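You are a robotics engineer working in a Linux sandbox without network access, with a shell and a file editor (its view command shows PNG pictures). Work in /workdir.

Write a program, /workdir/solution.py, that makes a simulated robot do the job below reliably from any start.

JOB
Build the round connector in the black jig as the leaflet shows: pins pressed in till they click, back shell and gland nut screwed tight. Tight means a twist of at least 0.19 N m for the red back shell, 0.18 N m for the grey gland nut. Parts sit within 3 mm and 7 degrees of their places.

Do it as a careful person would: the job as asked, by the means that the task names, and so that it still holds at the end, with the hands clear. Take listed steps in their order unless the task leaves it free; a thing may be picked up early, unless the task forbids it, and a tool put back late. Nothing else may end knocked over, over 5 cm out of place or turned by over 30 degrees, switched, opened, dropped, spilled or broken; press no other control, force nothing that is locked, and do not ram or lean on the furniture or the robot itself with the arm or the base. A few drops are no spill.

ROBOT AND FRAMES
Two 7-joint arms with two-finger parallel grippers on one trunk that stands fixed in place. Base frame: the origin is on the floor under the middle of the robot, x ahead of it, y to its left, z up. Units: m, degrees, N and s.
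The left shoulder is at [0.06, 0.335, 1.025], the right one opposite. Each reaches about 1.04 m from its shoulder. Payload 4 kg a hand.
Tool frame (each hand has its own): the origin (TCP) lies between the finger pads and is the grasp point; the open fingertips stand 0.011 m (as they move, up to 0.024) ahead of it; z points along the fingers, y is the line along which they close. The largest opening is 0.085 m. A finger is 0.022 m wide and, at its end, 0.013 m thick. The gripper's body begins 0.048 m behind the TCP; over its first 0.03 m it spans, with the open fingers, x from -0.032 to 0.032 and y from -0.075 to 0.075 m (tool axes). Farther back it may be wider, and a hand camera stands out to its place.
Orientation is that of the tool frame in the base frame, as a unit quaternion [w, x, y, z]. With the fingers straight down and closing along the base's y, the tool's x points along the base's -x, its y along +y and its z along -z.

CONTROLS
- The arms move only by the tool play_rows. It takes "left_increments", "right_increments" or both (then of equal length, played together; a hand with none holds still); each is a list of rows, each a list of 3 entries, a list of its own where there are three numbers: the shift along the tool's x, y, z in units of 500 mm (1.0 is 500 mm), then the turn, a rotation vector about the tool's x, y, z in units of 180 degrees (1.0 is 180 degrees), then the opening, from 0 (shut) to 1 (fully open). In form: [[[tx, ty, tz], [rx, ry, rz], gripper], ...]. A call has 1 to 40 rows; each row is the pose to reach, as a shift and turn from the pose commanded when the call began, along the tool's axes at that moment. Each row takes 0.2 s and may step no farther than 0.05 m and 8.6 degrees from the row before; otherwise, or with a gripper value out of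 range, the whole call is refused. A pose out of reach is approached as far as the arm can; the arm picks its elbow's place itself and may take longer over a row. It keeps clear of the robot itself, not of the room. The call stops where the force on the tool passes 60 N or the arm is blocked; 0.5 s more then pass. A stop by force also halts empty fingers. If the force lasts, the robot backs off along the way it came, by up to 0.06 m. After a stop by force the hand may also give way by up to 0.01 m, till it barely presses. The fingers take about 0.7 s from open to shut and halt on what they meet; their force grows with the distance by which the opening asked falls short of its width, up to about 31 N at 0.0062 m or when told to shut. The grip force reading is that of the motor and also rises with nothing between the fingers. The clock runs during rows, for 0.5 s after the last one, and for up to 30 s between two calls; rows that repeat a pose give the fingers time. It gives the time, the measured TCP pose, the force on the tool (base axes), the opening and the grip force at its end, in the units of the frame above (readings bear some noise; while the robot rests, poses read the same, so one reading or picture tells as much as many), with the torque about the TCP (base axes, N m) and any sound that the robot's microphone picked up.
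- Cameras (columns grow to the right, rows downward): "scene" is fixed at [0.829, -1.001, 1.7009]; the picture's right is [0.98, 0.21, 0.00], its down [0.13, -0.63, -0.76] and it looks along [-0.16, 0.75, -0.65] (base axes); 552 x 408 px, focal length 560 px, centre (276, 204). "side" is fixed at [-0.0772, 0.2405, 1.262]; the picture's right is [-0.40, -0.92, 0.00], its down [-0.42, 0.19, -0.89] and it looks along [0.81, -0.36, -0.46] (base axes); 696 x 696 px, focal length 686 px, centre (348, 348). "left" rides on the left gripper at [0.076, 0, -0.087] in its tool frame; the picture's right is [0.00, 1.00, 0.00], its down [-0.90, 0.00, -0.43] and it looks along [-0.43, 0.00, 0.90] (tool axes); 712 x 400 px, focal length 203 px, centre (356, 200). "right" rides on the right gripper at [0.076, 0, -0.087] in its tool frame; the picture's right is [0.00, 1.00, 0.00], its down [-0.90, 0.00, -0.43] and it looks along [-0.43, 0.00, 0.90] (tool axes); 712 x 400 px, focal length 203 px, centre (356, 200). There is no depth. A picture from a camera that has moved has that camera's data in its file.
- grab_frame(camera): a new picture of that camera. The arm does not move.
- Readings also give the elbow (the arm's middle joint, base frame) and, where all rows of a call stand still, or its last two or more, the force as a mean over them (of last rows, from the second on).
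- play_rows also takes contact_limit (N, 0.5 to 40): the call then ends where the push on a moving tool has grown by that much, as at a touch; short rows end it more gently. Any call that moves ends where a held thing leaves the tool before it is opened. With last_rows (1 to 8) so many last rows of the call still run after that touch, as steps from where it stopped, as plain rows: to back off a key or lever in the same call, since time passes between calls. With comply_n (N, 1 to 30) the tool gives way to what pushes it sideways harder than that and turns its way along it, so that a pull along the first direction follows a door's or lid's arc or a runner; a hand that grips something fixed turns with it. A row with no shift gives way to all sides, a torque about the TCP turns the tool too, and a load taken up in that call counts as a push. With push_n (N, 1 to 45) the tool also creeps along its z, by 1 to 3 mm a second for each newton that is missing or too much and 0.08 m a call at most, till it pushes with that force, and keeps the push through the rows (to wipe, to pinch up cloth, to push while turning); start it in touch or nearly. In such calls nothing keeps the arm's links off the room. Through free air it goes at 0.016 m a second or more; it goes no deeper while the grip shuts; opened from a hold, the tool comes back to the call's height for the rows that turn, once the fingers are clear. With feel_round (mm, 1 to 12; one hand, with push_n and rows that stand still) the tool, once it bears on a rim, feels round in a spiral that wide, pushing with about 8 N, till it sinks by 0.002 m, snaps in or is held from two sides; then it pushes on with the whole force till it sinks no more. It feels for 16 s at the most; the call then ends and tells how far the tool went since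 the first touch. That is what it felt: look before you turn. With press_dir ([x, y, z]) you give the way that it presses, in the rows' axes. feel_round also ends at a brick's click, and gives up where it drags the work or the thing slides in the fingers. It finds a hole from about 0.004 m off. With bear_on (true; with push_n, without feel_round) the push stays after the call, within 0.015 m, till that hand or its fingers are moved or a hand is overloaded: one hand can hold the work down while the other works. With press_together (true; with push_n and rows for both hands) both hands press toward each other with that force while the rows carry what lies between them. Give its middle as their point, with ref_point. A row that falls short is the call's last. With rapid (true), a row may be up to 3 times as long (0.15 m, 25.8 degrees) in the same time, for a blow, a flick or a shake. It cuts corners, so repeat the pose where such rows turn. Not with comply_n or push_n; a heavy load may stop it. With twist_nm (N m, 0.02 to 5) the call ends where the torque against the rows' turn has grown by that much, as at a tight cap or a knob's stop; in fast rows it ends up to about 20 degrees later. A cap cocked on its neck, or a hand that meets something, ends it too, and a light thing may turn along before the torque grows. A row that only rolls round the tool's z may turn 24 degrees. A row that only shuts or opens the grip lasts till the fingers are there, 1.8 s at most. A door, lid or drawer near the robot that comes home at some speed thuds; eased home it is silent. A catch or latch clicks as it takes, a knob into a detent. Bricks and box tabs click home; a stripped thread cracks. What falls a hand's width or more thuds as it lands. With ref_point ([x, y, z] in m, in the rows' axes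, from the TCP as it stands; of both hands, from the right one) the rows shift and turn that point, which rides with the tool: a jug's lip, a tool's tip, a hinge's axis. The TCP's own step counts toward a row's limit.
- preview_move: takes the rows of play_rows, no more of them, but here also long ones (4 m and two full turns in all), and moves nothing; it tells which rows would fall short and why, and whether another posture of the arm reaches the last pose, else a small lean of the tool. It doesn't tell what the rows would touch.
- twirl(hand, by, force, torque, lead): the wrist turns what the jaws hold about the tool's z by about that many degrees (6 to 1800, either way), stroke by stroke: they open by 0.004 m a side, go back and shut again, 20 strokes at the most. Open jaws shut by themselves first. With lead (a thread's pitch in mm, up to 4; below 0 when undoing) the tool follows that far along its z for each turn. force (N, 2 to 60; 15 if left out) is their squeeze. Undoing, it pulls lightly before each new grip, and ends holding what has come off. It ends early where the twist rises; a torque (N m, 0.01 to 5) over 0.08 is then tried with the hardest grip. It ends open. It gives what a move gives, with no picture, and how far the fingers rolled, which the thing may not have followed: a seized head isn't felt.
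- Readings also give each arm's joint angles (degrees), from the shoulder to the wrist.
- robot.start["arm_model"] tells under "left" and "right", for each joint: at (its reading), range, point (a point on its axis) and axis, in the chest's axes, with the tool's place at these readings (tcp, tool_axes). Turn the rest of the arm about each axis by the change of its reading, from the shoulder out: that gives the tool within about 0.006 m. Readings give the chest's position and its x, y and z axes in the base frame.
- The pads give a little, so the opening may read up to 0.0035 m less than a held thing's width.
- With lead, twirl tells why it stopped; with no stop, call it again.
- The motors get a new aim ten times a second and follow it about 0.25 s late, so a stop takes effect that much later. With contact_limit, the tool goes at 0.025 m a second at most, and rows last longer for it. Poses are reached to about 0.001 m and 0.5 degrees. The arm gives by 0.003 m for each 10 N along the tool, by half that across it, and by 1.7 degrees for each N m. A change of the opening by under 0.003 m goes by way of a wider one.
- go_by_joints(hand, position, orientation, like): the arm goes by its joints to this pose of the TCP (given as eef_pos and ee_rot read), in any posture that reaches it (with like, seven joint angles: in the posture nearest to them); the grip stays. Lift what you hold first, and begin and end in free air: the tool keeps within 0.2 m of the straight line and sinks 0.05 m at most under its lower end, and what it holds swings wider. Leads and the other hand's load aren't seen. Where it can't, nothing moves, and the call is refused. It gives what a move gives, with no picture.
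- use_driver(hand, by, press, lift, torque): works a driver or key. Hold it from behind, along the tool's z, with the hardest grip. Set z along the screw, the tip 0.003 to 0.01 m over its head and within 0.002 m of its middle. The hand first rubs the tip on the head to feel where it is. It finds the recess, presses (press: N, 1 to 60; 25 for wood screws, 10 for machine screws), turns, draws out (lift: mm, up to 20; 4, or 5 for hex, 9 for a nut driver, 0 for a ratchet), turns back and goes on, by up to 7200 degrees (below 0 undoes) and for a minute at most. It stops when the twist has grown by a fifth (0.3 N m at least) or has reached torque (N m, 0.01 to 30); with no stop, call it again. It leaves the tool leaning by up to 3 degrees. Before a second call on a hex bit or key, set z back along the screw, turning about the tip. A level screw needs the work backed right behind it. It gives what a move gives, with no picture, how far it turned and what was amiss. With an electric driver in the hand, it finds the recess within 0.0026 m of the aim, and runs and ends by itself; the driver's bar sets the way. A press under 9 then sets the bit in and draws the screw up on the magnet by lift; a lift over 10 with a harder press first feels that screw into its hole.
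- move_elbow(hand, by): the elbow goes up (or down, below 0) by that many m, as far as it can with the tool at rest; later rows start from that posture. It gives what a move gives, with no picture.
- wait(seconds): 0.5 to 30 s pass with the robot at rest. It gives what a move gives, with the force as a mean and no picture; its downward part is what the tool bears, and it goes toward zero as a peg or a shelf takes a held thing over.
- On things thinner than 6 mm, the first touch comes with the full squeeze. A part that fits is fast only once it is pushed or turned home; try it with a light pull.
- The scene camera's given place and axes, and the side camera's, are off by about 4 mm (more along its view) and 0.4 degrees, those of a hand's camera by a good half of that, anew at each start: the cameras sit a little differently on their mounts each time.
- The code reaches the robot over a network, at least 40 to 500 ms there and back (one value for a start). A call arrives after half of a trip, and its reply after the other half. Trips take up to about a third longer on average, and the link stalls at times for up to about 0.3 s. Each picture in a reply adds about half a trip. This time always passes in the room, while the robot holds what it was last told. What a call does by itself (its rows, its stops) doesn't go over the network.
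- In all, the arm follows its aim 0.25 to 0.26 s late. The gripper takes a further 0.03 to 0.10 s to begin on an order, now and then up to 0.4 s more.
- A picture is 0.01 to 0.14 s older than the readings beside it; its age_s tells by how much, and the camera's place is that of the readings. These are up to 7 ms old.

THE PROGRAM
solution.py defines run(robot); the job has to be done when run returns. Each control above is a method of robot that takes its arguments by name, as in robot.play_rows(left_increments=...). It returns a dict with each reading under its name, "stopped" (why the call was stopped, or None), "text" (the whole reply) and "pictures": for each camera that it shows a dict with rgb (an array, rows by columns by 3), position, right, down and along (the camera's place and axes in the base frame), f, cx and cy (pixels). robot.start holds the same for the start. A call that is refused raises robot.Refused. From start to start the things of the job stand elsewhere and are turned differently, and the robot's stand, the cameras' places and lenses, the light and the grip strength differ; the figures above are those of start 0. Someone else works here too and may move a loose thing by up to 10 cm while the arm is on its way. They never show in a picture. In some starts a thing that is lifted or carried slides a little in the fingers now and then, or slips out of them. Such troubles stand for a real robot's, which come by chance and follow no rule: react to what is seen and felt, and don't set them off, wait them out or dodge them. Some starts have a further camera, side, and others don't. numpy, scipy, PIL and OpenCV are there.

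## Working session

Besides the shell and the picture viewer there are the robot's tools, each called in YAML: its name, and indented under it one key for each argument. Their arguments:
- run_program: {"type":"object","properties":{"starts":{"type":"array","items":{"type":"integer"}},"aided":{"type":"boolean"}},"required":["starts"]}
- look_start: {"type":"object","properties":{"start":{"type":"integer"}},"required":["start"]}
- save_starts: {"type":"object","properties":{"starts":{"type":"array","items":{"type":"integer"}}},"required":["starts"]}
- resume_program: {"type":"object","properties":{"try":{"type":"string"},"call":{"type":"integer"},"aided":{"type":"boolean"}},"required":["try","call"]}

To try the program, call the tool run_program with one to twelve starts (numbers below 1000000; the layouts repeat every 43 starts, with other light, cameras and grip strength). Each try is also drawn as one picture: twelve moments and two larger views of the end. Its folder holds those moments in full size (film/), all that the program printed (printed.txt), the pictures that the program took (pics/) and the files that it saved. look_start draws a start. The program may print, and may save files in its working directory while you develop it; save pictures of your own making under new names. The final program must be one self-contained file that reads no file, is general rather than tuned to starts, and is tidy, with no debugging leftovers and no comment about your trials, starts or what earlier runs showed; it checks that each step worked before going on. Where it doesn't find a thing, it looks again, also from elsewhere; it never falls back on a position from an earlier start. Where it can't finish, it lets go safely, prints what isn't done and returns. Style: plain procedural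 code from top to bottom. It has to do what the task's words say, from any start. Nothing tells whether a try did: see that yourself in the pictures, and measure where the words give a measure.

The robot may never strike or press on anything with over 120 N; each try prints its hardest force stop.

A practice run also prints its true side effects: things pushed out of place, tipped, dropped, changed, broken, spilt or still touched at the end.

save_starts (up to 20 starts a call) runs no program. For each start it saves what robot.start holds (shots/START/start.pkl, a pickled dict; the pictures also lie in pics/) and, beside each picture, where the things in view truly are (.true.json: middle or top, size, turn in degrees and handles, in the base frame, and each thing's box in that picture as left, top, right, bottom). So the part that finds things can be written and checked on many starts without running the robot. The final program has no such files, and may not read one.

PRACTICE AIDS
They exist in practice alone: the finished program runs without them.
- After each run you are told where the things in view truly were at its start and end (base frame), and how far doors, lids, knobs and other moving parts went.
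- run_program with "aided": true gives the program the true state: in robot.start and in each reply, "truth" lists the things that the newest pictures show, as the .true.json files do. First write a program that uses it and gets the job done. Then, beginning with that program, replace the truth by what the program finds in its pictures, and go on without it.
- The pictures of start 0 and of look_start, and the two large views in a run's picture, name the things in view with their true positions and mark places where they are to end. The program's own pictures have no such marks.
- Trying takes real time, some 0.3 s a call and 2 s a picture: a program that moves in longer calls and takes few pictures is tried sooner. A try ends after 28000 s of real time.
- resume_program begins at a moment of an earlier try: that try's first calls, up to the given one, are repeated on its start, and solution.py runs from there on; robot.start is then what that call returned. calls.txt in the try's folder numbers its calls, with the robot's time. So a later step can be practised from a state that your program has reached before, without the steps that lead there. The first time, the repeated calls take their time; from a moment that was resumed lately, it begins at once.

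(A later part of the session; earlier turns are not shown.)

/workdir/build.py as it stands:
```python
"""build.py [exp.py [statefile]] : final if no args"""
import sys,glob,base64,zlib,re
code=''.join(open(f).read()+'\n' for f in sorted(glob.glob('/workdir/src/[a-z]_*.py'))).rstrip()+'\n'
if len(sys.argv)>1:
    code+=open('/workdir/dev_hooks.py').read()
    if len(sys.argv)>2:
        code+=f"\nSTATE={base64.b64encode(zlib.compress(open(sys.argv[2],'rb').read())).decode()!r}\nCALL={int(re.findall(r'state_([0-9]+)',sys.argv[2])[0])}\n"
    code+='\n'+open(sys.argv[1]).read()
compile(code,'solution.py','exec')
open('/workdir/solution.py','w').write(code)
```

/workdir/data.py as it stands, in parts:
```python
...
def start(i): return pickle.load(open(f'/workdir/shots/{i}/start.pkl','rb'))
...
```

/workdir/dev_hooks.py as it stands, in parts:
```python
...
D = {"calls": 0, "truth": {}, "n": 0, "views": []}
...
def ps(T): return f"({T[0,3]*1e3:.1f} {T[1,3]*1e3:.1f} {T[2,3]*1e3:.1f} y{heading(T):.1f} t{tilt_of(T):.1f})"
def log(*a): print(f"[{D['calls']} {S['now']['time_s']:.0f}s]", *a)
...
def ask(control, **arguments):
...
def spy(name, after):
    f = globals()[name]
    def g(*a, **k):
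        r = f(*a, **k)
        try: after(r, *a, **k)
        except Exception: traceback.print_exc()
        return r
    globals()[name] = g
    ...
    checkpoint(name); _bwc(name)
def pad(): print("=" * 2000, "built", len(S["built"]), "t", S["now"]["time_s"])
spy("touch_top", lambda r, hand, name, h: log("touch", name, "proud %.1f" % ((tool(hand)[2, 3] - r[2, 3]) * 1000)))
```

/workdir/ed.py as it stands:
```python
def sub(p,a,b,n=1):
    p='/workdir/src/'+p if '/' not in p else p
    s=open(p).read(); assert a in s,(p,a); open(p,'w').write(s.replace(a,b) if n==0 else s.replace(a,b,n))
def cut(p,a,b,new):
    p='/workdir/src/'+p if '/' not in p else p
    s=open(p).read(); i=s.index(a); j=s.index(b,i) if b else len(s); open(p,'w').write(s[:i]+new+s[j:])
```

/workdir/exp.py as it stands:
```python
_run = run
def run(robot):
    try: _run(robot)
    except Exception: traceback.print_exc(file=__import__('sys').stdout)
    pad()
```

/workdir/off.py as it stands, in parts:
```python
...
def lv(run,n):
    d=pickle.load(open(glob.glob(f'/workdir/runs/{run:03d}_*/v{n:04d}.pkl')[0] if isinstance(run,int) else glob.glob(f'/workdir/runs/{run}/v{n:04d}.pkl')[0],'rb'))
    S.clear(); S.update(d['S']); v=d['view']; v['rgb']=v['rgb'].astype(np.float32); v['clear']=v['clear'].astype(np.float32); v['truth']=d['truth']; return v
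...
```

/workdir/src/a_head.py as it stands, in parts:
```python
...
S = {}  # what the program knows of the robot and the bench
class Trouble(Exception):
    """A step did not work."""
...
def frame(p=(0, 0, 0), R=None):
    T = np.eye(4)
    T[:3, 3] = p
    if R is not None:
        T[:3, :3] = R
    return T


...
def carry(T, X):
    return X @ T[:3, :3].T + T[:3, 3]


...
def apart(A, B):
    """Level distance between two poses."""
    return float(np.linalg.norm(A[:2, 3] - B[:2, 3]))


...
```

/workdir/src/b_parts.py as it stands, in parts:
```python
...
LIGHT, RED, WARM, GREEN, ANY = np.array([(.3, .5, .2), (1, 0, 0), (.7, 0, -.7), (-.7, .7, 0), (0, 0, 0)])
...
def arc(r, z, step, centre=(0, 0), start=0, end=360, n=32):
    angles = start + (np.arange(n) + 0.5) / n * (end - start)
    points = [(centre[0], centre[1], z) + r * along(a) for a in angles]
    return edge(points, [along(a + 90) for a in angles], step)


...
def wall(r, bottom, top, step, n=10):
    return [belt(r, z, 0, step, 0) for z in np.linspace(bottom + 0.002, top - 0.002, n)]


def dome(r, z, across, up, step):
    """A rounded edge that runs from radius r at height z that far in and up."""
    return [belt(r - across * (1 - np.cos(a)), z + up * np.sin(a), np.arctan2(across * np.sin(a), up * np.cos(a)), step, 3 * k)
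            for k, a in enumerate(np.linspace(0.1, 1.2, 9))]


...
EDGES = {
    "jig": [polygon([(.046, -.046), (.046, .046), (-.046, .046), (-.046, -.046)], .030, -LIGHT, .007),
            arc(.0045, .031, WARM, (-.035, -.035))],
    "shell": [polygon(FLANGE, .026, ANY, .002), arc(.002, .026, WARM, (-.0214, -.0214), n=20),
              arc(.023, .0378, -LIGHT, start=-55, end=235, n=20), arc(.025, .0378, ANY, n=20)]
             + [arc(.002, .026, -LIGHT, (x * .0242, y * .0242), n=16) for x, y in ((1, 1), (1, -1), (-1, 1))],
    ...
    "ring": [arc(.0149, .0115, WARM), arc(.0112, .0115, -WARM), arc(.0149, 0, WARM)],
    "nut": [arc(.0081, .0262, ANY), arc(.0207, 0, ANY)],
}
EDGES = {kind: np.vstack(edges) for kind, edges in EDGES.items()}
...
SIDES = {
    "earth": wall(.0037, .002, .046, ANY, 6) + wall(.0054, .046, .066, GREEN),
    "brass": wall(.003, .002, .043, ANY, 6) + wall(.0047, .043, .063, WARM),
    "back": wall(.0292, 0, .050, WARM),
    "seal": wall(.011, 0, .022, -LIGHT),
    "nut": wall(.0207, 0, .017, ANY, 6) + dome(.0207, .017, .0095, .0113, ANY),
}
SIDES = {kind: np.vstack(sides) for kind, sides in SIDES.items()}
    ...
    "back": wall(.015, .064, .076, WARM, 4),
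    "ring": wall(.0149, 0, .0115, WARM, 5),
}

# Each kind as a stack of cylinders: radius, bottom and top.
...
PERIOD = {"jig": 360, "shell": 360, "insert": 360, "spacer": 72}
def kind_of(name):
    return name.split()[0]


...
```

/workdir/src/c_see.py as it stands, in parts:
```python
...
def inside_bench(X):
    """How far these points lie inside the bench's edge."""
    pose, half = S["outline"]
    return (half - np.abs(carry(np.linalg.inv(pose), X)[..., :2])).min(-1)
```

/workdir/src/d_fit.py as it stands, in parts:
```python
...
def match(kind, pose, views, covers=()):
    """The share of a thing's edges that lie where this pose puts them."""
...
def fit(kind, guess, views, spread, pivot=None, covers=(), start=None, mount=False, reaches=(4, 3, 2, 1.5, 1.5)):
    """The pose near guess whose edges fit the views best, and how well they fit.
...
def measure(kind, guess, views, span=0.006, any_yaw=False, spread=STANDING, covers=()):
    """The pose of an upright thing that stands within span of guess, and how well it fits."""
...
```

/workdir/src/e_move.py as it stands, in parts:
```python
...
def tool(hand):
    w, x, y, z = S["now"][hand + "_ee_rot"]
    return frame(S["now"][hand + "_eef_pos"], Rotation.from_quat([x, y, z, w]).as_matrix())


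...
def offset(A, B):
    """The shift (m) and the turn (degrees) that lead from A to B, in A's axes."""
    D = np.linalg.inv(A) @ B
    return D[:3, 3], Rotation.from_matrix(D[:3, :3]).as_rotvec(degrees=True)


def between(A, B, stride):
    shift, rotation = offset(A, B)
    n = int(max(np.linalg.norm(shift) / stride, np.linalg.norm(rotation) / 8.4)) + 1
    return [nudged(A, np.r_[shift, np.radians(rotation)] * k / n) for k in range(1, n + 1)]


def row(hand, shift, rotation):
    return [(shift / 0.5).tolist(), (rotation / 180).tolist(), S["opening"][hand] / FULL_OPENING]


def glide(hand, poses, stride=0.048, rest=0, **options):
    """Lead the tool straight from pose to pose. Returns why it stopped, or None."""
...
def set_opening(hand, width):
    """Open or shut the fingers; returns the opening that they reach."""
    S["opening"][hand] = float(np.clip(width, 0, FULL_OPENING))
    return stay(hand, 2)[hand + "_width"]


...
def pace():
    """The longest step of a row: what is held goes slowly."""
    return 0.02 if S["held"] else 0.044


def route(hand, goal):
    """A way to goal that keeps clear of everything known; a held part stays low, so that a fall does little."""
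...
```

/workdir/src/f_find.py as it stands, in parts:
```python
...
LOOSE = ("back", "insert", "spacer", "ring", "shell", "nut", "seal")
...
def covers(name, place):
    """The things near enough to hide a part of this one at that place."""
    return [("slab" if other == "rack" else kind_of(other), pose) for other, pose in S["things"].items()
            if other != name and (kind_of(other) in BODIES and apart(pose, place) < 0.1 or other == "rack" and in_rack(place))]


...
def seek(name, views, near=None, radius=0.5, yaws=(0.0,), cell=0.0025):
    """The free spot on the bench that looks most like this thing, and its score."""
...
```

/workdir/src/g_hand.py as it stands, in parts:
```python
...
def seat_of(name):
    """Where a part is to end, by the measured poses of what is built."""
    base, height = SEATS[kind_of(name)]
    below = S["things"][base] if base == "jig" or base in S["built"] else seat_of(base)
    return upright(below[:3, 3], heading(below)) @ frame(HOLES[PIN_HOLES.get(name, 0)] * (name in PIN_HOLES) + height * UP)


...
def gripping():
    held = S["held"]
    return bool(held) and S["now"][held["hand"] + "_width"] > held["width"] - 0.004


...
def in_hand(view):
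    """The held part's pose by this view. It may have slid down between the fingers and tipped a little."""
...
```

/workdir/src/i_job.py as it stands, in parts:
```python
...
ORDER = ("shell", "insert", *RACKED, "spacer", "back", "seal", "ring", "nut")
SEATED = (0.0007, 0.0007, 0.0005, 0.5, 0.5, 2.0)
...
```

View /workdir/tmp/a.png

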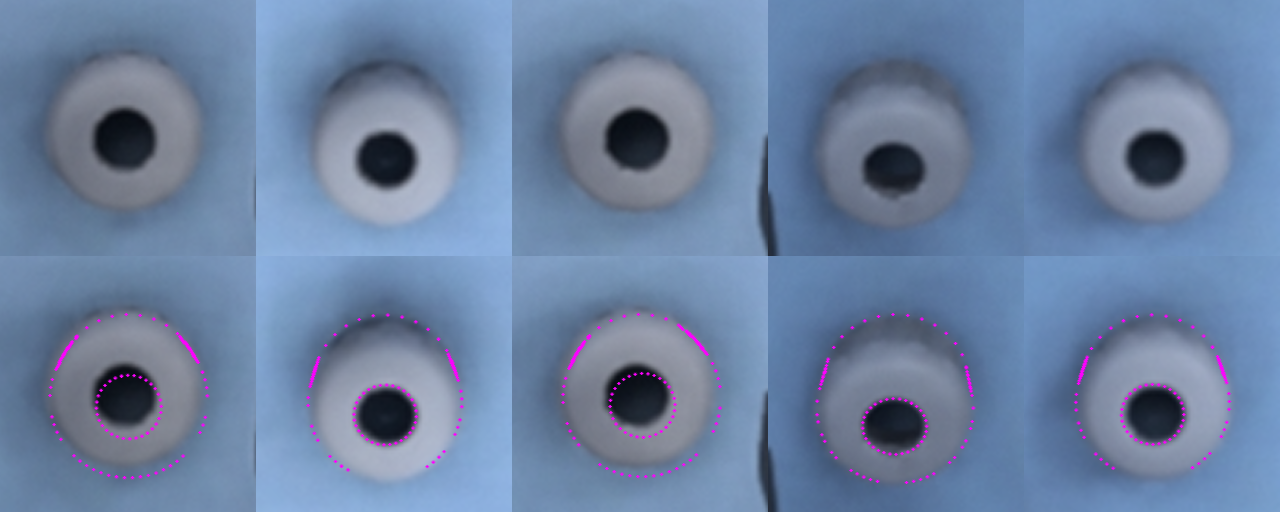

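```bash
cd /workdir && cat > ev.py <<'E'
from off import *
import re
H={"shell": .038, "insert": .026, "earth": .066, "brass": .063, "spacer": .012, "back": .076, "seal": .022, "ring": .012, "nut": .0265}
def cases(kind,what,runs='02[78]'):
    out=[]
    for d in sorted(glob.glob(f'/workdir/runs/{runs}_*')):
        for l in open(d+'/printed.txt'):
            m=re.match(r'\[(\d+) \d+s\] %s (%s(?: \d)?) '%(what,kind),l)
            if m and glob.glob(d+'/v%04d.pkl'%int(m[1])): out.append((d.split('/')[-1],int(m[1]),m[2]))
    return out
def err(v,name,T):
    k=kind_of(name); c=carry(T,np.array([0,.0018*(k=='insert'),H[k]/2]))
    return min(((c-t['centre'])*1000 for t in v['truth'][k] if 'centre' in t),key=np.linalg.norm)
def run(kind,what,runs='02[78]'):
    E,Q=[],[]
    for r,n,name in cases(kind,what,runs):
        v=lv(r,n)
        if what=='look_for':
            T=S['things'][name]; spot=seek(name,[v],T,0.015,cell=0.0015)[0]; spot=frame(np.r_[spot[:2,3],T[2,3]],T[:3,:3])
            pose,q=measure(kind,spot,[v],any_yaw=True,covers=covers(name,spot))
        elif what=='held': pose,q=in_hand(v)
        else:
            seat=seat_of(name); pose,q=fit(kind,seat,[v],SEATED[:5]+(SEATED[5] if kind in PERIOD else .01,),covers=covers(name,seat),reaches=(3,2,1.5,1.5))
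        e=err(v,name,pose)
        if np.linalg.norm(e)<8: E.append(e); Q.append(q)
    E=np.array(E); d=np.linalg.norm(E[:,:2],axis=1)
    print(f'  {kind:7s}{what:9s} n {len(E)} rms {np.sqrt((d**2).mean()):.2f} max {np.sort(d)[-3:]} z {E[:,2].mean():.2f}±{E[:,2].std():.2f} q mean {np.mean(Q):.2f} min {np.sort(Q)[:3]}')
E
cat > t.py <<'E'
from ev import *
import off
def var(r,n,rows):
    EDGES['nut']=np.vstack([arc(.0081,.0262,ANY,n=n),arc(r,0,ANY)])
    SIDES['nut']=np.vstack(wall(r,0,.017,ANY,rows)+dome(r,.017,.0095,.0113,ANY))
for a in ((.0207,32,6),(.0207,64,3),(.0203,64,3),(.020,64,3),(.0203,96,3)):
    var(*a); print(a)
    for w in ('look_for','held','seated'): run('nut',w)
E
python t.py
```

```text
(0.0207, 32, 6)
  nut    look_for  n 35 rms 1.21 max [2.4  3.27 3.62] z 0.01±0.10 q mean 0.72 min [0.45 0.46 0.49]
  nut    held      n 54 rms 1.08 max [1.48 1.62 3.54] z -0.37±0.94 q mean 0.81 min [0.45 0.58 0.62]
  nut    seated    n 23 rms 0.60 max [0.83 0.9  0.91] z 0.16±0.17 q mean 0.89 min [0.73 0.76 0.79]
(0.0207, 64, 3)
  nut    look_for  n 35 rms 0.87 max [1.19 1.24 2.35] z 0.01±0.10 q mean 0.78 min [0.48 0.54 0.56]
  nut    held      n 53 rms 0.98 max [1.48 1.48 1.76] z -0.26±0.40 q mean 0.83 min [0.63 0.65 0.66]
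  nut    seated    n 23 rms 0.62 max [0.88 0.88 0.92] z 0.09±0.16 q mean 0.87 min [0.68 0.73 0.74]
(0.0203, 64, 3)
  nut    look_for  n 35 rms 0.86 max [1.28 1.29 2.17] z 0.01±0.10 q mean 0.78 min [0.62 0.65 0.67]
  nut    held      n 54 rms 0.96 max [1.41 1.44 1.56] z -0.21±0.41 q mean 0.80 min [0.57 0.61 0.65]
  nut    seated    n 23 rms 0.68 max [0.99 1.02 1.12] z 0.17±0.18 q mean 0.80 min [0.58 0.64 0.66]
(0.02, 64, 3)
  nut    look_for  n 35 rms 0.85 max [1.28 1.28 2.17] z 0.01±0.10 q mean 0.75 min [0.64 0.65 0.66]
  nut    held      n 54 rms 0.96 max [1.42 1.44 1.46] z -0.18±0.47 q mean 0.77 min [0.59 0.6  0.64]
  nut    seated    n 23 rms 0.68 max [1.01 1.03 1.11] z 0.18±0.17 q mean 0.74 min [0.52 0.57 0.61]
(0.0203, 96, 3)
  nut    look_for  n 35 rms 0.85 max [1.25 1.27 2.21] z 0.01±0.10 q mean 0.81 min [0.65 0.67 0.69]
  nut    held      n 54 rms 0.95 max [1.39 1.4  1.46] z -0.18±0.51 q mean 0.82 min [0.62 0.68 0.69]
  nut    seated    n 23 rms 0.68 max [0.97 1.02 1.13] z 0.11±0.19 q mean 0.81 min [0.59 0.64 0.66]
```

```bash
cd /workdir && python - <<'E'
from ed import *
sub('b_parts.py','"nut": [arc(.0081, .0262, ANY), arc(.0207, 0, ANY)],','"nut": [arc(.0081, .0262, ANY, n=64), arc(.0204, 0, ANY)],')
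sub('b_parts.py','"nut": wall(.0207, 0, .017, ANY, 6) + dome(.0207, .017, .0095, .0113, ANY),','"nut": wall(.0204, 0, .017, ANY, 3) + dome(.0204, .017, .0095, .0113, ANY),')
sub('b_parts.py','''    "ring": wall(.0149, 0, .0115, WARM, 5),
''','''    "ring": wall(.0149, 0, .0115, WARM, 5),
    "nut": wall(.0204, 0, .017, ANY, 6),
''')
E
cat > t.py <<'E'
from ev import *
for k in ('shell','insert','earth','brass','spacer','back','seal','ring','nut'):
    for w in ('look_for','held','seated'):
        if not (w=='seated' and k in ('earth','brass')): run(k,w)
E
time python t.py
```

```text
  shell  look_for  n 29 rms 0.74 max [1.07 1.13 2.14] z -0.21±0.10 q mean 0.74 min [0.65 0.67 0.68]
  shell  held      n 49 rms 0.83 max [1.39 1.4  1.55] z -0.31±0.42 q mean 0.64 min [0.38 0.52 0.53]
  shell  seated    n 23 rms 0.64 max [0.81 0.98 1.17] z 0.04±0.20 q mean 0.77 min [0.66 0.68 0.69]
  insert look_for  n 36 rms 0.66 max [1.07 1.08 1.28] z -0.23±0.10 q mean 0.80 min [0.71 0.72 0.73]
  insert held      n 48 rms 0.58 max [1.19 1.19 1.2 ] z -0.21±0.30 q mean 0.76 min [0.62 0.64 0.66]
  insert seated    n 23 rms 0.53 max [0.84 0.85 1.15] z -0.17±0.13 q mean 0.83 min [0.76 0.78 0.8 ]
  earth  look_for  n 29 rms 0.93 max [1.41 1.61 1.99] z -0.24±0.09 q mean 0.67 min [0.52 0.53 0.57]
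  earth  held      n 49 rms 0.97 max [1.86 2.28 2.43] z -0.33±0.56 q mean 0.67 min [0.49 0.52 0.54]
  brass  look_for  n 130 rms 0.49 max [0.83 0.89 0.98] z 0.26±0.09 q mean 0.83 min [0.62 0.65 0.66]
  brass  held      n 184 rms 0.72 max [1.48 1.53 1.58] z -0.28±0.40 q mean 0.74 min [0.44 0.44 0.46]
  spacer look_for  n 35 rms 0.94 max [2.48 2.5  2.6 ] z -0.23±0.09 q mean 0.91 min [0.74 0.84 0.86]
  spacer held      n 57 rms 0.63 max [1.08 1.11 2.15] z -0.16±0.48 q mean 0.75 min [0.21 0.27 0.58]
  spacer seated    n 23 rms 0.55 max [0.83 0.9  1.06] z -0.04±0.16 q mean 0.75 min [0.64 0.69 0.71]
  back   look_for  n 37 rms 0.96 max [1.88 1.93 3.44] z -0.23±0.09 q mean 0.77 min [0.66 0.7  0.71]
  back   held      n 59 rms 0.71 max [1.19 2.32 2.35] z -0.05±0.75 q mean 0.63 min [0.33 0.39 0.52]
  back   seated    n 23 rms 0.54 max [0.71 0.78 0.87] z -0.10±0.15 q mean 0.71 min [0.61 0.64 0.64]
  seal   look_for  n 30 rms 0.77 max [0.99 1.02 2.66] z -0.23±0.09 q mean 0.90 min [0.79 0.79 0.8 ]
  seal   held      n 53 rms 0.71 max [1.04 1.06 2.17] z -0.57±0.36 q mean 0.65 min [0.43 0.45 0.46]
  seal   seated    n 23 rms 0.51 max [0.68 0.69 1.02] z -0.22±0.14 q mean 0.67 min [0.52 0.54 0.55]
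  ring   look_for  n 32 rms 0.79 max [1.03 1.52 2.27] z -0.24±0.09 q mean 0.86 min [0.77 0.77 0.79]
  ring   held      n 55 rms 0.83 max [1.32 1.36 1.56] z -0.33±0.30 q mean 0.71 min [0.53 0.55 0.58]
  ring   seated    n 23 rms 0.71 max [1.08 1.33 1.72] z -0.27±0.20 q mean 0.78 min [0.69 0.72 0.73]
  nut    look_for  n 35 rms 0.84 max [1.15 1.23 2.22] z 0.01±0.10 q mean 0.77 min [0.53 0.59 0.63]
  nut    held      n 54 rms 0.85 max [1.28 1.37 1.48] z -0.09±0.51 q mean 0.80 min [0.58 0.62 0.67]
  nut    seated    n 23 rms 0.58 max [0.84 0.88 0.91] z 0.22±0.17 q mean 0.82 min [0.59 0.66 0.66]
real	3m52.666s
user	3m27.718s
sys	0m7.331s
```

```bash
cd /workdir && cat > chaos.py <<'E'
import random
_travel = travel
DROP = {}
def travel(hand, goal, **k):
    h = S["held"]
    if h and DROP.get(h["name"], 0) and len(route(hand, goal)) > 6 and RNG.random() < DROP[h["name"]]:
        DROP.pop(h["name"])
        way = route(hand, goal); way = [T for A, B in zip([tool(hand)] + way, way) for T in between(A, B, pace() + 0.004)]
        n = RNG.randint(1, len(way) - 1)
        if n > 3: glide(hand, way[:n - 3], stride=pace() + 0.004)
        rows = []
        last = way[max(0, n - 3):n + 3]; last += last[-1:] * 2
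        for i, T in enumerate(last):
            S["opening"][hand] = 0 if i < min(n, 3) else h["width"] + 0.010
            rows.append(row(hand, *offset(tool(hand), T)))
        P = way[n - 1] @ h["pose"]
        log("FORCED DROP", h["name"], n, len(way), ps(P), "h %.0f jig %.0f edge %.0f" % ((P[2, 3] - S["bench"]) * 1e3, apart(P, S["things"]["jig"]) * 1e3, inside_bench(P[:3, 3]) * 1e3))
        D["drop"] = P
        ask("play_rows", **{hand + "_increments": rows}); set_opening(hand, 0)
        if not gripping(): raise Trouble("forced drop")
        log("still held")
    _travel(hand, goal, **k)
def ran(r, name):
    if "drop" in D: log("FOUND ran %.0f" % (apart(D.pop("drop"), S["things"][name]) * 1e3), "edge %.0f" % (inside_bench(S["things"][name][:3, 3]) * 1e3))
spy("search", ran)
_run = run
def run(robot):
    global RNG, ORDER
    RNG = random.Random(str(robot.start["left_eef_pos"]))
    MODE()
    try: _run(robot)
    except Exception: traceback.print_exc(file=__import__('sys').stdout)
    pad()
E
(cat chaos.py; cat <<'E'
def MODE():
    for name in LOOSE: DROP[name] = 0.8
E
) > chaos_loose.py; python build.py chaos_loose.py; sed -i 's/print("=" \* 2000,/print("=" * 2400,/' dev_hooks.py; python build.py chaos_loose.py
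```

```text
(no output)
```

run_program:
  starts: [24,25,26,27,28,29,30,31,32,33]
  aided: true

```text
start 24: the program ran to its end; ended at 1124 s after 426 calls; force stops 0; side effects: none; picture: runs/029_start24/film.png
truly, at the start (base frame, m): flanged shell middle [0.439, 0.07, 0.759], turned 89.0 degrees; orange insert middle [0.464, -0.042, 0.753], turned -72.0 degrees; white pin spacer middle [0.511, -0.109, 0.746], turned -155.0 degrees; black rubber seal middle [0.687, -0.05, 0.751], turned 119.0 degrees; yellow clamp ring middle [0.712, -0.213, 0.746], turned -98.0 degrees; green earth pin middle [0.423, 0.213, 0.777], turned -44.0 degrees; brass pin middle [0.375, 0.26, 0.778], turned -44.0 degrees; brass pin middle [0.399, 0.236, 0.778], turned -44.0 degrees; brass pin middle [0.448, 0.189, 0.778], turned -44.0 degrees; brass pin middle [0.472, 0.165, 0.778], turned -44.0 degrees; red back shell middle [0.63, -0.097, 0.778], turned 109.0 degrees; grey gland nut middle [0.565, -0.16, 0.753], turned 54.0 degrees; pin rack middle [0.423, 0.213, 0.765], turned -44.0 degrees; leaflet middle [0.735, 0.214, 0.873], turned -55.0 degrees; door lever middle [0.503, 0.731, 1.021], turned to -0.0 degrees (shut 0.0, open 40.0)
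truly, at the end (base frame, m): flanged shell middle [0.573, 0.007, 0.763], turned -44.0 degrees; orange insert middle [0.574, 0.008, 0.783], turned -44.0 degrees; white pin spacer middle [0.573, 0.007, 0.802], turned 174.0 degrees; black rubber seal middle [0.573, 0.007, 0.845], turned -120.0 degrees; yellow clamp ring middle [0.573, 0.007, 0.852], turned -69.0 degrees; green earth pin middle [0.583, 0.018, 0.783], turned -123.0 degrees; brass pin middle [0.586, 0.001, 0.785], turned -35.0 degrees; brass pin middle [0.571, -0.007, 0.785], turned -53.0 degrees; brass pin middle [0.559, 0.004, 0.785], turned -69.0 degrees; brass pin middle [0.566, 0.02, 0.785], turned -67.0 degrees; red back shell middle [0.573, 0.007, 0.808], turned 124.0 degrees; grey gland nut middle [0.573, 0.007, 0.849], turned 36.0 degrees; door lever middle [0.503, 0.731, 1.021], turned to -0.0 degrees (shut 0.0, open 40.0); door middle [0.298, 0.935, 0.999], turned to 0.0 degrees (shut 0.0, open 100.0)
truly, parts that move: door lever turns from 0 (shut) to 40 (open) degrees: -0 at the start, -0 to -0 on the way, -0 at the end; door turns from 0 (shut) to 100 (open) degrees: 0 at the start, 0 to 0 on the way, 0 at the end
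[-0.62 -0.33  0.34] ERR [-0.4 -0.2  0.4] tilt 0 dyaw 0.0
The connector is built.
===============================================================================================================================================================================================================================================================================================================================================================================================================================================================================================================================================================================================================================================================================================================================================================================================================================================================================================================================================================================================================================================================================================================================================================================================================================================================================================================================================================================================================================================================================================================================================================================================================================================================================================================================================================================================================================================================================================================================================================================================================================================================================================================================================================================================================================================================================================================================================================================================================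================================================================================= built 12 t 1123.9

start 25: the program ran to its end; ended at 2189 s after 793 calls; force stops 0; side effects: none; picture: runs/029_start25/film.png
truly, at the start (base frame, m): flanged shell middle [0.641, 0.31, 0.759], turned 83.0 degrees; orange insert middle [0.462, -0.002, 0.753], turned 156.0 degrees; white pin spacer middle [0.873, -0.318, 0.746], turned 94.0 degrees; black rubber seal middle [0.609, -0.137, 0.751], turned -152.0 degrees; yellow clamp ring middle [0.584, -0.083, 0.746], turned 16.0 degrees; green earth pin middle [0.537, 0.07, 0.777], turned -48.0 degrees; brass pin middle [0.492, 0.121, 0.778], turned -48.0 degrees; brass pin middle [0.515, 0.095, 0.778], turned -48.0 degrees; brass pin middle [0.56, 0.045, 0.778], turned -48.0 degrees; brass pin middle [0.583, 0.02, 0.778], turned -48.0 degrees; red back shell middle [0.818, -0.241, 0.778], turned 57.0 degrees; grey gland nut middle [0.807, -0.03, 0.753], turned 95.0 degrees; pin rack middle [0.537, 0.07, 0.765], turned -48.0 degrees; door lever middle [0.609, 0.695, 1.021], turned to -0.0 degrees (shut 0.0, open 40.0)
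truly, at the end (base frame, m): flanged shell middle [0.679, -0.028, 0.763], turned -44.0 degrees; orange insert middle [0.68, -0.027, 0.783], turned 137.0 degrees; white pin spacer middle [0.678, -0.028, 0.802], turned 172.0 degrees; black rubber seal middle [0.679, -0.028, 0.845], turned -58.0 degrees; yellow clamp ring middle [0.678, -0.028, 0.852], turned 44.0 degrees; green earth pin middle [0.689, -0.018, 0.783], turned -104.0 degrees; brass pin middle [0.692, -0.035, 0.784], turned -113.0 degrees; brass pin middle [0.677, -0.042, 0.784], turned -63.0 degrees; brass pin middle [0.664, -0.031, 0.784], turned -31.0 degrees; brass pin middle [0.672, -0.015, 0.784], turned -19.0 degrees; red back shell middle [0.679, -0.028, 0.808], turned 60.0 degrees; grey gland nut middle [0.679, -0.028, 0.849], turned 71.0 degrees; door middle [0.404, 0.899, 0.999], turned to 0.0 degrees (shut 0.0, open 100.0); door lever middle [0.609, 0.695, 1.021], turned to -0.0 degrees (shut 0.0, open 40.0)
truly, parts that move: door lever turns from 0 (shut) to 40 (open) degrees: -0 at the start, -0 to -0 on the way, -0 at the end; door turns from 0 (shut) to 100 (open) degrees: 0 at the start, 0 to 0 on the way, 0 at the end
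[-0.58  0.24  0.19] ERR [-0.6 -0.4  0.2] tilt 0 dyaw 0.0
The connector is built.
===============================================================================================================================================================================================================================================================================================================================================================================================================================================================================================================================================================================================================================================================================================================================================================================================================================================================================================================================================================================================================================================================================================================================================================================================================================================================================================================================================================================================================================================================================================================================================================================================================================================================================================================================================================================================================================================================================================================================================================================================================================================================================================================================================================================================================================================================================================================================================================================================================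================================================================================= built 12 t 2188.4

start 26: the program ran to its end; ended at 862 s after 286 calls; force stops 0; side effects: none; picture: runs/029_start26/film.png
truly, at the start (base frame, m): flanged shell middle [0.463, 0.343, 0.759], turned -67.0 degrees; orange insert middle [0.578, 0.203, 0.753], turned -128.0 degrees; white pin spacer middle [0.702, -0.093, 0.746], turned 85.0 degrees; black rubber seal middle [0.765, -0.129, 0.751], turned 133.0 degrees; yellow clamp ring middle [0.526, 0.065, 0.746], turned 15.0 degrees; green earth pin middle [0.44, 0.206, 0.777], turned -32.0 degrees; brass pin middle [0.383, 0.242, 0.778], turned -32.0 degrees; brass pin middle [0.412, 0.224, 0.778], turned -32.0 degrees; brass pin middle [0.469, 0.189, 0.778], turned -32.0 degrees; brass pin middle [0.498, 0.171, 0.778], turned -32.0 degrees; red back shell middle [0.772, 0.003, 0.778], turned 130.0 degrees; grey gland nut middle [0.581, -0.006, 0.753], turned -36.0 degrees; pin rack middle [0.44, 0.206, 0.765], turned -32.0 degrees; leaflet middle [0.737, 0.345, 0.873], turned -38.0 degrees
truly, at the end (base frame, m): flanged shell middle [0.576, 0.234, 0.765], turned 134.0 degrees; orange insert middle [0.628, 0.246, 0.753], turned -139.0 degrees; white pin spacer middle [0.702, -0.093, 0.746], turned 85.0 degrees; black rubber seal middle [0.765, -0.129, 0.751], turned 133.0 degrees; yellow clamp ring middle [0.526, 0.065, 0.746], turned 15.0 degrees; green earth pin middle [0.44, 0.206, 0.777], turned -32.0 degrees; brass pin middle [0.383, 0.242, 0.778], turned -32.0 degrees; brass pin middle [0.412, 0.224, 0.778], turned -32.0 degrees; brass pin middle [0.469, 0.189, 0.778], turned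 -32.0 degrees; brass pin middle [0.498, 0.171, 0.778], turned -32.0 degrees; red back shell middle [0.772, 0.003, 0.778], turned 130.0 degrees; grey gland nut middle [0.581, -0.006, 0.753], turned -36.0 degrees; door lever middle [0.538, 0.837, 1.021], turned to -0.0 degrees (shut 0.0, open 40.0)
truly, parts that move: door lever turns from 0 (shut) to 40 (open) degrees: -0 at the start, -0 to -0 on the way, -0 at the end
: 134.0, 'tilt': 165, 'foot_top_z': [0.736, 0.794]}]}
[284 856s] checkpoint mishap
=================================================================================================================================================================================================================================================================================================================================================================================================================================================================================================================================================================================================================================================================================================================================================================================================================================================================================================================================================================================================================================================================================================================================================================================================================================================================================================================================================================================================================================================================================================================================================================================================================================================================================================================================================================================================================================================================================================================================================================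=============================================================================================================================================================================================================================================================================================================================================================================================================================================================================================================================== built 0 t 862.1

start 27: the program ran to its end; ended at 514 s after 144 calls; force stops 0; side effects: pc shell on the floor; picture: runs/029_start27/film.png
truly, at the start (base frame, m): flanged shell middle [0.532, -0.188, 0.759], turned 34.0 degrees; orange insert middle [0.421, 0.005, 0.753], turned 33.0 degrees; white pin spacer middle [0.641, -0.252, 0.746], turned -4.0 degrees; black rubber seal middle [0.671, -0.112, 0.751], turned 152.0 degrees; yellow clamp ring middle [0.682, 0.023, 0.746], turned -69.0 degrees; green earth pin middle [0.439, 0.123, 0.777], turned -63.0 degrees; brass pin middle [0.409, 0.184, 0.778], turned -63.0 degrees; brass pin middle [0.424, 0.153, 0.778], turned -63.0 degrees; brass pin middle [0.454, 0.092, 0.778], turned -63.0 degrees; brass pin middle [0.47, 0.062, 0.778], turned -63.0 degrees; red back shell middle [0.778, -0.156, 0.778], turned 96.0 degrees; grey gland nut middle [0.733, -0.245, 0.753], turned 140.0 degrees; pin rack middle [0.439, 0.123, 0.765], turned -63.0 degrees; leaflet middle [0.807, 0.106, 0.873], turned -43.0 degrees; door lever middle [0.503, 0.66, 1.021], turned to -0.0 degrees (shut 0.0, open 40.0)
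truly, at the end (base frame, m): flanged shell middle [-0.779, -0.158, 0.019], turned 100.0 degrees; orange insert middle [0.421, 0.005, 0.753], turned 33.0 degrees; white pin spacer middle [0.641, -0.252, 0.746], turned -4.0 degrees; black rubber seal middle [0.671, -0.112, 0.751], turned 152.0 degrees; yellow clamp ring middle [0.682, 0.023, 0.746], turned -69.0 degrees; green earth pin middle [0.439, 0.123, 0.777], turned -63.0 degrees; brass pin middle [0.409, 0.184, 0.778], turned -63.0 degrees; brass pin middle [0.424, 0.153, 0.778], turned -63.0 degrees; brass pin middle [0.454, 0.092, 0.778], turned -63.0 degrees; brass pin middle [0.47, 0.062, 0.778], turned -63.0 degrees; red back shell middle [0.715, -0.081, 0.778], turned 93.0 degrees; grey gland nut middle [0.733, -0.245, 0.753], turned 140.0 degrees; door lever middle [0.503, 0.66, 1.021], turned to -0.0 degrees (shut 0.0, open 40.0); door middle [0.298, 0.864, 0.999], turned to 0.0 degrees (shut 0.0, open 100.0)
truly, parts that move: door lever turns from 0 (shut) to 40 (open) degrees: -0 at the start, -0 to -0 on the way, -0 at the end; door turns from 0 (shut) to 100 (open) degrees: 0 at the start, 0 to 0 on the way, 0 at the end
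w': 100.0, 'tilt': 180, 'foot_top_z': [0.0, 0.038]}]}
[142 480s] checkpoint mishap
=============================================================================================================================================================================================================================================================================================================================================================================================================================================================================================================================================================================================================================================================================================================================================================================================================================================================================================================================================================================================================================================================================================================================================================================================================================================================================================================================================================================================================================================================================================================================================================================================================================================================================================================================================================================================================================================================================================================================================================================================================================================================================================================================================================================================================================================================================================================================================================================================================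=================================================================================== built 0 t 513.9

start 28: the program ran to its end; ended at 1142 s after 464 calls; force stops 0; side effects: none; picture: runs/029_start28/film.png
truly, at the start (base frame, m): flanged shell middle [0.475, 0.011, 0.759], turned -178.0 degrees; orange insert middle [0.442, -0.094, 0.753], turned 171.0 degrees; white pin spacer middle [0.616, -0.242, 0.746], turned 81.0 degrees; black rubber seal middle [0.669, -0.094, 0.751], turned 14.0 degrees; yellow clamp ring middle [0.728, -0.152, 0.746], turned 48.0 degrees; green earth pin middle [0.502, 0.126, 0.777], turned -38.0 degrees; brass pin middle [0.449, 0.168, 0.778], turned -38.0 degrees; brass pin middle [0.476, 0.147, 0.778], turned -38.0 degrees; brass pin middle [0.529, 0.106, 0.778], turned -38.0 degrees; brass pin middle [0.556, 0.085, 0.778], turned -38.0 degrees; red back shell middle [0.693, -0.282, 0.778], turned -129.0 degrees; grey gland nut middle [0.495, -0.158, 0.753], turned 28.0 degrees; pin rack middle [0.502, 0.126, 0.765], turned -38.0 degrees; leaflet middle [0.744, 0.133, 0.873], turned -40.0 degrees
truly, at the end (base frame, m): flanged shell middle [0.573, -0.064, 0.763], turned -44.0 degrees; orange insert middle [0.574, -0.062, 0.783], turned -43.0 degrees; white pin spacer middle [0.573, -0.063, 0.802], turned 101.0 degrees; black rubber seal middle [0.573, -0.063, 0.845], turned 20.0 degrees; yellow clamp ring middle [0.573, -0.063, 0.852], turned 50.0 degrees; green earth pin middle [0.583, -0.053, 0.783], turned -93.0 degrees; brass pin middle [0.586, -0.069, 0.785], turned -49.0 degrees; brass pin middle [0.571, -0.078, 0.785], turned -64.0 degrees; brass pin middle [0.559, -0.066,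 0.785], turned -59.0 degrees; brass pin middle [0.566, -0.05, 0.785], turned -44.0 degrees; red back shell middle [0.573, -0.064, 0.808], turned -111.0 degrees; grey gland nut middle [0.573, -0.064, 0.849], turned 7.0 degrees; door middle [0.298, 0.864, 0.999], turned to 0.0 degrees (shut 0.0, open 100.0)
truly, parts that move: door turns from 0 (shut) to 100 (open) degrees: 0 at the start, 0 to 0 on the way, 0 at the end
-0.46  0.19  0.2 ] ERR [-0.6  0.7  0.2] tilt 0 dyaw -0.0
The connector is built.
===================================================================================================================================================================================================================================================================================================================================================================================================================================================================================================================================================================================================================================================================================================================================================================================================================================================================================================================================================================================================================================================================================================================================================================================================================================================================================================================================================================================================================================================================================================================================================================================================================================================================================================================================================================================================================================================================================================================================================================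============================================================================================================================================================================================================================================================================================================================================================================================================================================================================================================================= built 12 t 1142.4

start 29: the program ran to its end; ended at 245 s after 83 calls; force stops 0; side effects: pc shell on the floor; picture: runs/029_start29/film.png
truly, at the start (base frame, m): flanged shell middle [0.426, 0.013, 0.759], turned -125.0 degrees; orange insert middle [0.37, 0.075, 0.753], turned 180.0 degrees; white pin spacer middle [0.675, -0.237, 0.746], turned 25.0 degrees; black rubber seal middle [0.677, 0.067, 0.751], turned 6.0 degrees; yellow clamp ring middle [0.492, -0.062, 0.746], turned -93.0 degrees; green earth pin middle [0.49, 0.2, 0.777], turned -62.0 degrees; brass pin middle [0.458, 0.26, 0.778], turned -62.0 degrees; brass pin middle [0.474, 0.23, 0.778], turned -62.0 degrees; brass pin middle [0.506, 0.17, 0.778], turned -62.0 degrees; brass pin middle [0.522, 0.14, 0.778], turned -62.0 degrees; red back shell middle [0.59, -0.128, 0.778], turned 66.0 degrees; grey gland nut middle [0.743, -0.131, 0.753], turned -170.0 degrees; pin rack middle [0.49, 0.2, 0.765], turned -62.0 degrees; leaflet middle [0.754, 0.227, 0.873], turned -40.0 degrees; door lever middle [0.503, 0.731, 1.021], turned to -0.0 degrees (shut 0.0, open 40.0)
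truly, at the end (base frame, m): flanged shell middle [0.972, 0.149, 0.019], turned -115.0 degrees; orange insert middle [0.37, 0.075, 0.753], turned 180.0 degrees; white pin spacer middle [0.675, -0.237, 0.746], turned 25.0 degrees; black rubber seal middle [0.677, 0.067, 0.751], turned 6.0 degrees; yellow clamp ring middle [0.492, -0.062, 0.746], turned -93.0 degrees; green earth pin middle [0.49, 0.2, 0.777], turned -62.0 degrees; brass pin middle [0.458, 0.26, 0.778], turned -62.0 degrees; brass pin middle [0.474, 0.23, 0.778], turned -62.0 degrees; brass pin middle [0.506, 0.17, 0.778], turned -62.0 degrees; brass pin middle [0.522, 0.14, 0.778], turned -62.0 degrees; red back shell middle [0.59, -0.128, 0.778], turned 66.0 degrees; grey gland nut middle [0.743, -0.131, 0.753], turned -170.0 degrees; door lever middle [0.503, 0.731, 1.021], turned to -0.0 degrees (shut 0.0, open 40.0); door middle [0.298, 0.935, 0.999], turned to 0.0 degrees (shut 0.0, open 100.0)
truly, parts that move: door lever turns from 0 (shut) to 40 (open) degrees: -0 at the start, -0 to -0 on the way, -0 at the end; door turns from 0 (shut) to 100 (open) degrees: 0 at the start, 0 to 0 on the way, 0 at the end
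w': -115.0, 'tilt': 180, 'foot_top_z': [0.0, 0.038]}]}
[81 237s] checkpoint mishap
=============================================================================================================================================================================================================================================================================================================================================================================================================================================================================================================================================================================================================================================================================================================================================================================================================================================================================================================================================================================================================================================================================================================================================================================================================================================================================================================================================================================================================================================================================================================================================================================================================================================================================================================================================================================================================================================================================================================================================================================================================================================================================================================================================================================================================================================================================================================================================================================================================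=================================================================================== built 0 t 245.1

start 30: the program ran to its end; ended at 1603 s after 615 calls; force stops 0; side effects: none; picture: runs/029_start30/film.png
truly, at the start (base frame, m): flanged shell middle [0.577, 0.1, 0.759], turned -79.0 degrees; orange insert middle [0.431, 0.185, 0.753], turned 52.0 degrees; white pin spacer middle [0.827, 0.041, 0.746], turned -24.0 degrees; black rubber seal middle [0.727, 0.143, 0.751], turned 55.0 degrees; yellow clamp ring middle [0.797, -0.051, 0.746], turned -94.0 degrees; green earth pin middle [0.602, 0.24, 0.777], turned -56.0 degrees; brass pin middle [0.564, 0.296, 0.778], turned -56.0 degrees; brass pin middle [0.583, 0.268, 0.778], turned -56.0 degrees; brass pin middle [0.621, 0.212, 0.778], turned -56.0 degrees; brass pin middle [0.64, 0.184, 0.778], turned -56.0 degrees; red back shell middle [0.702, -0.087, 0.778], turned -44.0 degrees; grey gland nut middle [0.815, -0.159, 0.753], turned 62.0 degrees; pin rack middle [0.602, 0.24, 0.765], turned -56.0 degrees
truly, at the end (base frame, m): flanged shell middle [0.679, 0.042, 0.763], turned -44.0 degrees; orange insert middle [0.68, 0.043, 0.783], turned -44.0 degrees; white pin spacer middle [0.679, 0.042, 0.802], turned 28.0 degrees; black rubber seal middle [0.679, 0.043, 0.845], turned 46.0 degrees; yellow clamp ring middle [0.679, 0.043, 0.852], turned -74.0 degrees; green earth pin middle [0.689, 0.053, 0.783], turned -110.0 degrees; brass pin middle [0.692, 0.036, 0.785], turned -99.0 degrees; brass pin middle [0.677, 0.028, 0.785], turned -72.0 degrees; brass pin middle [0.664, 0.04, 0.785], turned -69.0 degrees; brass pin middle [0.672, 0.055, 0.785], turned -30.0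 degrees; red back shell middle [0.679, 0.042, 0.808], turned -28.0 degrees; grey gland nut middle [0.679, 0.042, 0.849], turned 57.0 degrees; door middle [0.404, 0.97, 0.999], turned to 0.0 degrees (shut 0.0, open 100.0)
truly, parts that move: door turns from 0 (shut) to 100 (open) degrees: 0 at the start, 0 to 0 on the way, 0 at the end
[ 0.28 -0.8   0.06] ERR [-0.   0.7  0.1] tilt 0 dyaw 0.0
The connector is built.
=========================================================================================================================================================================================================================================================================================================================================================================================================================================================================================================================================================================================================================================================================================================================================================================================================================================================================================================================================================================================================================================================================================================================================================================================================================================================================================================================================================================================================================================================================================================================================================================================================================================================================================================================================================================================================================================================================================================================================================================================================================================================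======================================================================================================================================================================================================================================================================================================================================================================================================================================= built 12 t 1602.8

start 31: the program ran to its end; ended at 1537 s after 655 calls; force stops 0; side effects: none; picture: runs/029_start31/film.png
truly, at the start (base frame, m): flanged shell middle [0.401, 0.026, 0.759], turned 135.0 degrees; orange insert middle [0.388, 0.143, 0.753], turned -101.0 degrees; white pin spacer middle [0.686, -0.249, 0.746], turned -9.0 degrees; black rubber seal middle [0.669, -0.176, 0.751], turned -147.0 degrees; yellow clamp ring middle [0.838, -0.17, 0.746], turned 148.0 degrees; green earth pin middle [0.465, 0.225, 0.777], turned -66.0 degrees; brass pin middle [0.437, 0.287, 0.778], turned -66.0 degrees; brass pin middle [0.451, 0.256, 0.778], turned -66.0 degrees; brass pin middle [0.479, 0.194, 0.778], turned -66.0 degrees; brass pin middle [0.492, 0.163, 0.778], turned -66.0 degrees; red back shell middle [0.583, -0.12, 0.778], turned 36.0 degrees; grey gland nut middle [0.849, -0.062, 0.753], turned -141.0 degrees; pin rack middle [0.465, 0.225, 0.765], turned -66.0 degrees; leaflet middle [0.748, 0.236, 0.873], turned -42.0 degrees; door lever middle [0.502, 0.731, 1.021], turned to -0.0 degrees (shut 0.0, open 40.0)
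truly, at the end (base frame, m): flanged shell middle [0.573, 0.007, 0.763], turned -44.0 degrees; orange insert middle [0.574, 0.008, 0.783], turned -42.0 degrees; white pin spacer middle [0.573, 0.008, 0.802], turned 30.0 degrees; black rubber seal middle [0.572, 0.007, 0.845], turned -105.0 degrees; yellow clamp ring middle [0.572, 0.008, 0.852], turned 159.0 degrees; green earth pin middle [0.583, 0.018, 0.783], turned -93.0 degrees; brass pin middle [0.586, 0.001, 0.785], turned -142.0 degrees; brass pin middle [0.571, -0.007, 0.785], turned -66.0 degrees; brass pin middle [0.559, 0.004, 0.785], turned -99.0 degrees; brass pin middle [0.566, 0.02, 0.785], turned -84.0 degrees; red back shell middle [0.573, 0.007, 0.808], turned 52.0 degrees; grey gland nut middle [0.573, 0.007, 0.849], turned -139.0 degrees; door lever middle [0.502, 0.731, 1.021], turned to -0.0 degrees (shut 0.0, open 40.0); door middle [0.298, 0.935, 0.999], turned to 0.0 degrees (shut 0.0, open 100.0)
truly, parts that move: door lever turns from 0 (shut) to 40 (open) degrees: -0 at the start, -0 to -0 on the way, -0 at the end; door turns from 0 (shut) to 100 (open) degrees: 0 at the start, 0 to 0 on the way, 0 at the end
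-0.55  0.16  0.24] ERR [-0.5  0.2  0.2] tilt 0 dyaw -0.0
The connector is built.
===============================================================================================================================================================================================================================================================================================================================================================================================================================================================================================================================================================================================================================================================================================================================================================================================================================================================================================================================================================================================================================================================================================================================================================================================================================================================================================================================================================================================================================================================================================================================================================================================================================================================================================================================================================================================================================================================================================================================================================================================================================================================================================================================================================================================================================================================================================================================================================================================================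================================================================================= built 12 t 1536.7

start 32: the program ran to its end; ended at 1376 s after 540 calls; force stops 0; side effects: none; picture: runs/029_start32/film.png
truly, at the start (base frame, m): flanged shell middle [0.668, -0.187, 0.759], turned -107.0 degrees; orange insert middle [0.349, 0.072, 0.753], turned 146.0 degrees; white pin spacer middle [0.643, 0.042, 0.746], turned 19.0 degrees; black rubber seal middle [0.765, -0.164, 0.751], turned -157.0 degrees; yellow clamp ring middle [0.931, -0.202, 0.746], turned 150.0 degrees; green earth pin middle [0.478, -0.014, 0.777], turned -22.0 degrees; brass pin middle [0.415, 0.011, 0.778], turned -22.0 degrees; brass pin middle [0.446, -0.001, 0.778], turned -22.0 degrees; brass pin middle [0.51, -0.026, 0.778], turned -22.0 degrees; brass pin middle [0.541, -0.039, 0.778], turned -22.0 degrees; red back shell middle [0.85, -0.242, 0.778], turned 122.0 degrees; grey gland nut middle [0.865, -0.138, 0.753], turned 161.0 degrees; pin rack middle [0.478, -0.014, 0.765], turned -22.0 degrees; leaflet middle [0.882, 0.071, 0.873], turned -44.0 degrees
truly, at the end (base frame, m): flanged shell middle [0.643, -0.063, 0.763], turned -44.0 degrees; orange insert middle [0.644, -0.063, 0.783], turned -45.0 degrees; white pin spacer middle [0.643, -0.064, 0.802], turned 27.0 degrees; black rubber seal middle [0.644, -0.064, 0.845], turned -141.0 degrees; yellow clamp ring middle [0.644, -0.064, 0.852], turned -137.0 degrees; green earth pin middle [0.654, -0.053, 0.783], turned 5.0 degrees; brass pin middle [0.656, -0.07, 0.785], turned -23.0 degrees; brass pin middle [0.641, -0.078, 0.785], turned -67.0 degrees; brass pin middle [0.629, -0.066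, 0.785], turned -38.0 degrees; brass pin middle [0.637, -0.051, 0.785], turned -35.0 degrees; red back shell middle [0.643, -0.063, 0.808], turned 148.0 degrees; grey gland nut middle [0.643, -0.063, 0.849], turned 151.0 degrees; door middle [0.369, 0.864, 0.999], turned to 0.0 degrees (shut 0.0, open 100.0); door lever middle [0.573, 0.66, 1.021], turned to -0.0 degrees (shut 0.0, open 40.0)
truly, parts that move: door turns from 0 (shut) to 100 (open) degrees: 0 at the start, 0 to 0 on the way, 0 at the end; door lever turns from 0 (shut) to 40 (open) degrees: -0 at the start, -0 to -0 on the way, -0 at the end
[-0.8   0.45  0.2 ] ERR [ 0.4 -0.6  0.4] tilt 0 dyaw 0.0
The connector is built.
================================================================================================================================================================================================================================================================================================================================================================================================================================================================================================================================================================================================================================================================================================================================================================================================================================================================================================================================================================================================================================================================================================================================================================================================================================================================================================================================================================================================================================================================================================================================================================================================================================================================================================================================================================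================================================================================================================================================================================================================================================================================================================================================================================================================================================================================================================================================================================================================================================================================================================================ built 12 t 1376.4

start 33: the program ran to its end; ended at 1442 s after 555 calls; force stops 0; side effects: none; picture: runs/029_start33/film.png
truly, at the start (base frame, m): flanged shell middle [0.565, -0.062, 0.759], turned -58.0 degrees; orange insert middle [0.467, 0.037, 0.753], turned 82.0 degrees; white pin spacer middle [0.451, -0.102, 0.746], turned 111.0 degrees; black rubber seal middle [0.849, -0.219, 0.751], turned -144.0 degrees; yellow clamp ring middle [0.768, -0.072, 0.746], turned -30.0 degrees; green earth pin middle [0.633, 0.01, 0.777], turned -33.0 degrees; brass pin middle [0.575, 0.047, 0.778], turned -33.0 degrees; brass pin middle [0.604, 0.028, 0.778], turned -33.0 degrees; brass pin middle [0.661, -0.008, 0.778], turned -33.0 degrees; brass pin middle [0.69, -0.027, 0.778], turned -33.0 degrees; red back shell middle [0.72, -0.273, 0.778], turned -144.0 degrees; grey gland nut middle [0.754, -0.139, 0.753], turned 126.0 degrees; pin rack middle [0.633, 0.01, 0.765], turned -33.0 degrees
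truly, at the end (base frame, m): flanged shell middle [0.643, -0.134, 0.763], turned -44.0 degrees; orange insert middle [0.645, -0.133, 0.783], turned -45.0 degrees; white pin spacer middle [0.644, -0.135, 0.802], turned 101.0 degrees; black rubber seal middle [0.644, -0.134, 0.845], turned -125.0 degrees; yellow clamp ring middle [0.644, -0.134, 0.852], turned -34.0 degrees; green earth pin middle [0.654, -0.124, 0.783], turned 10.0 degrees; brass pin middle [0.656, -0.141, 0.785], turned 0.0 degrees; brass pin middle [0.641, -0.149, 0.785], turned 22.0 degrees; brass pin middle [0.629, -0.137, 0.785], turned 15.0 degrees; brass pin middle [0.637, -0.121, 0.785], turned -66.0 degrees; red back shell middle [0.643, -0.134, 0.808], turned -127.0 degrees; grey gland nut middle [0.643, -0.134, 0.849], turned 129.0 degrees; door middle [0.369, 0.793, 0.999], turned to 0.0 degrees (shut 0.0, open 100.0); door lever middle [0.573, 0.589, 1.021], turned to -0.0 degrees (shut 0.0, open 40.0)
truly, parts that move: door turns from 0 (shut) to 100 (open) degrees: 0 at the start, 0 to 0 on the way, 0 at the end; door lever turns from 0 (shut) to 40 (open) degrees: -0 at the start, -0 to -0 on the way, -0 at the end
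-0.7   0.16  0.12] ERR [ 0.2 -0.1  0.1] tilt 0 dyaw -0.0
The connector is built.
===============================================================================================================================================================================================================================================================================================================================================================================================================================================================================================================================================================================================================================================================================================================================================================================================================================================================================================================================================================================================================================================================================================================================================================================================================================================================================================================================================================================================================================================================================================================================================================================================================================================================================================================================================================================================================================================================================================================================================================================================================================================================================================================================================================================================================================================================================================================================================================================================================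================================================================================= built 12 t 1442.2
```

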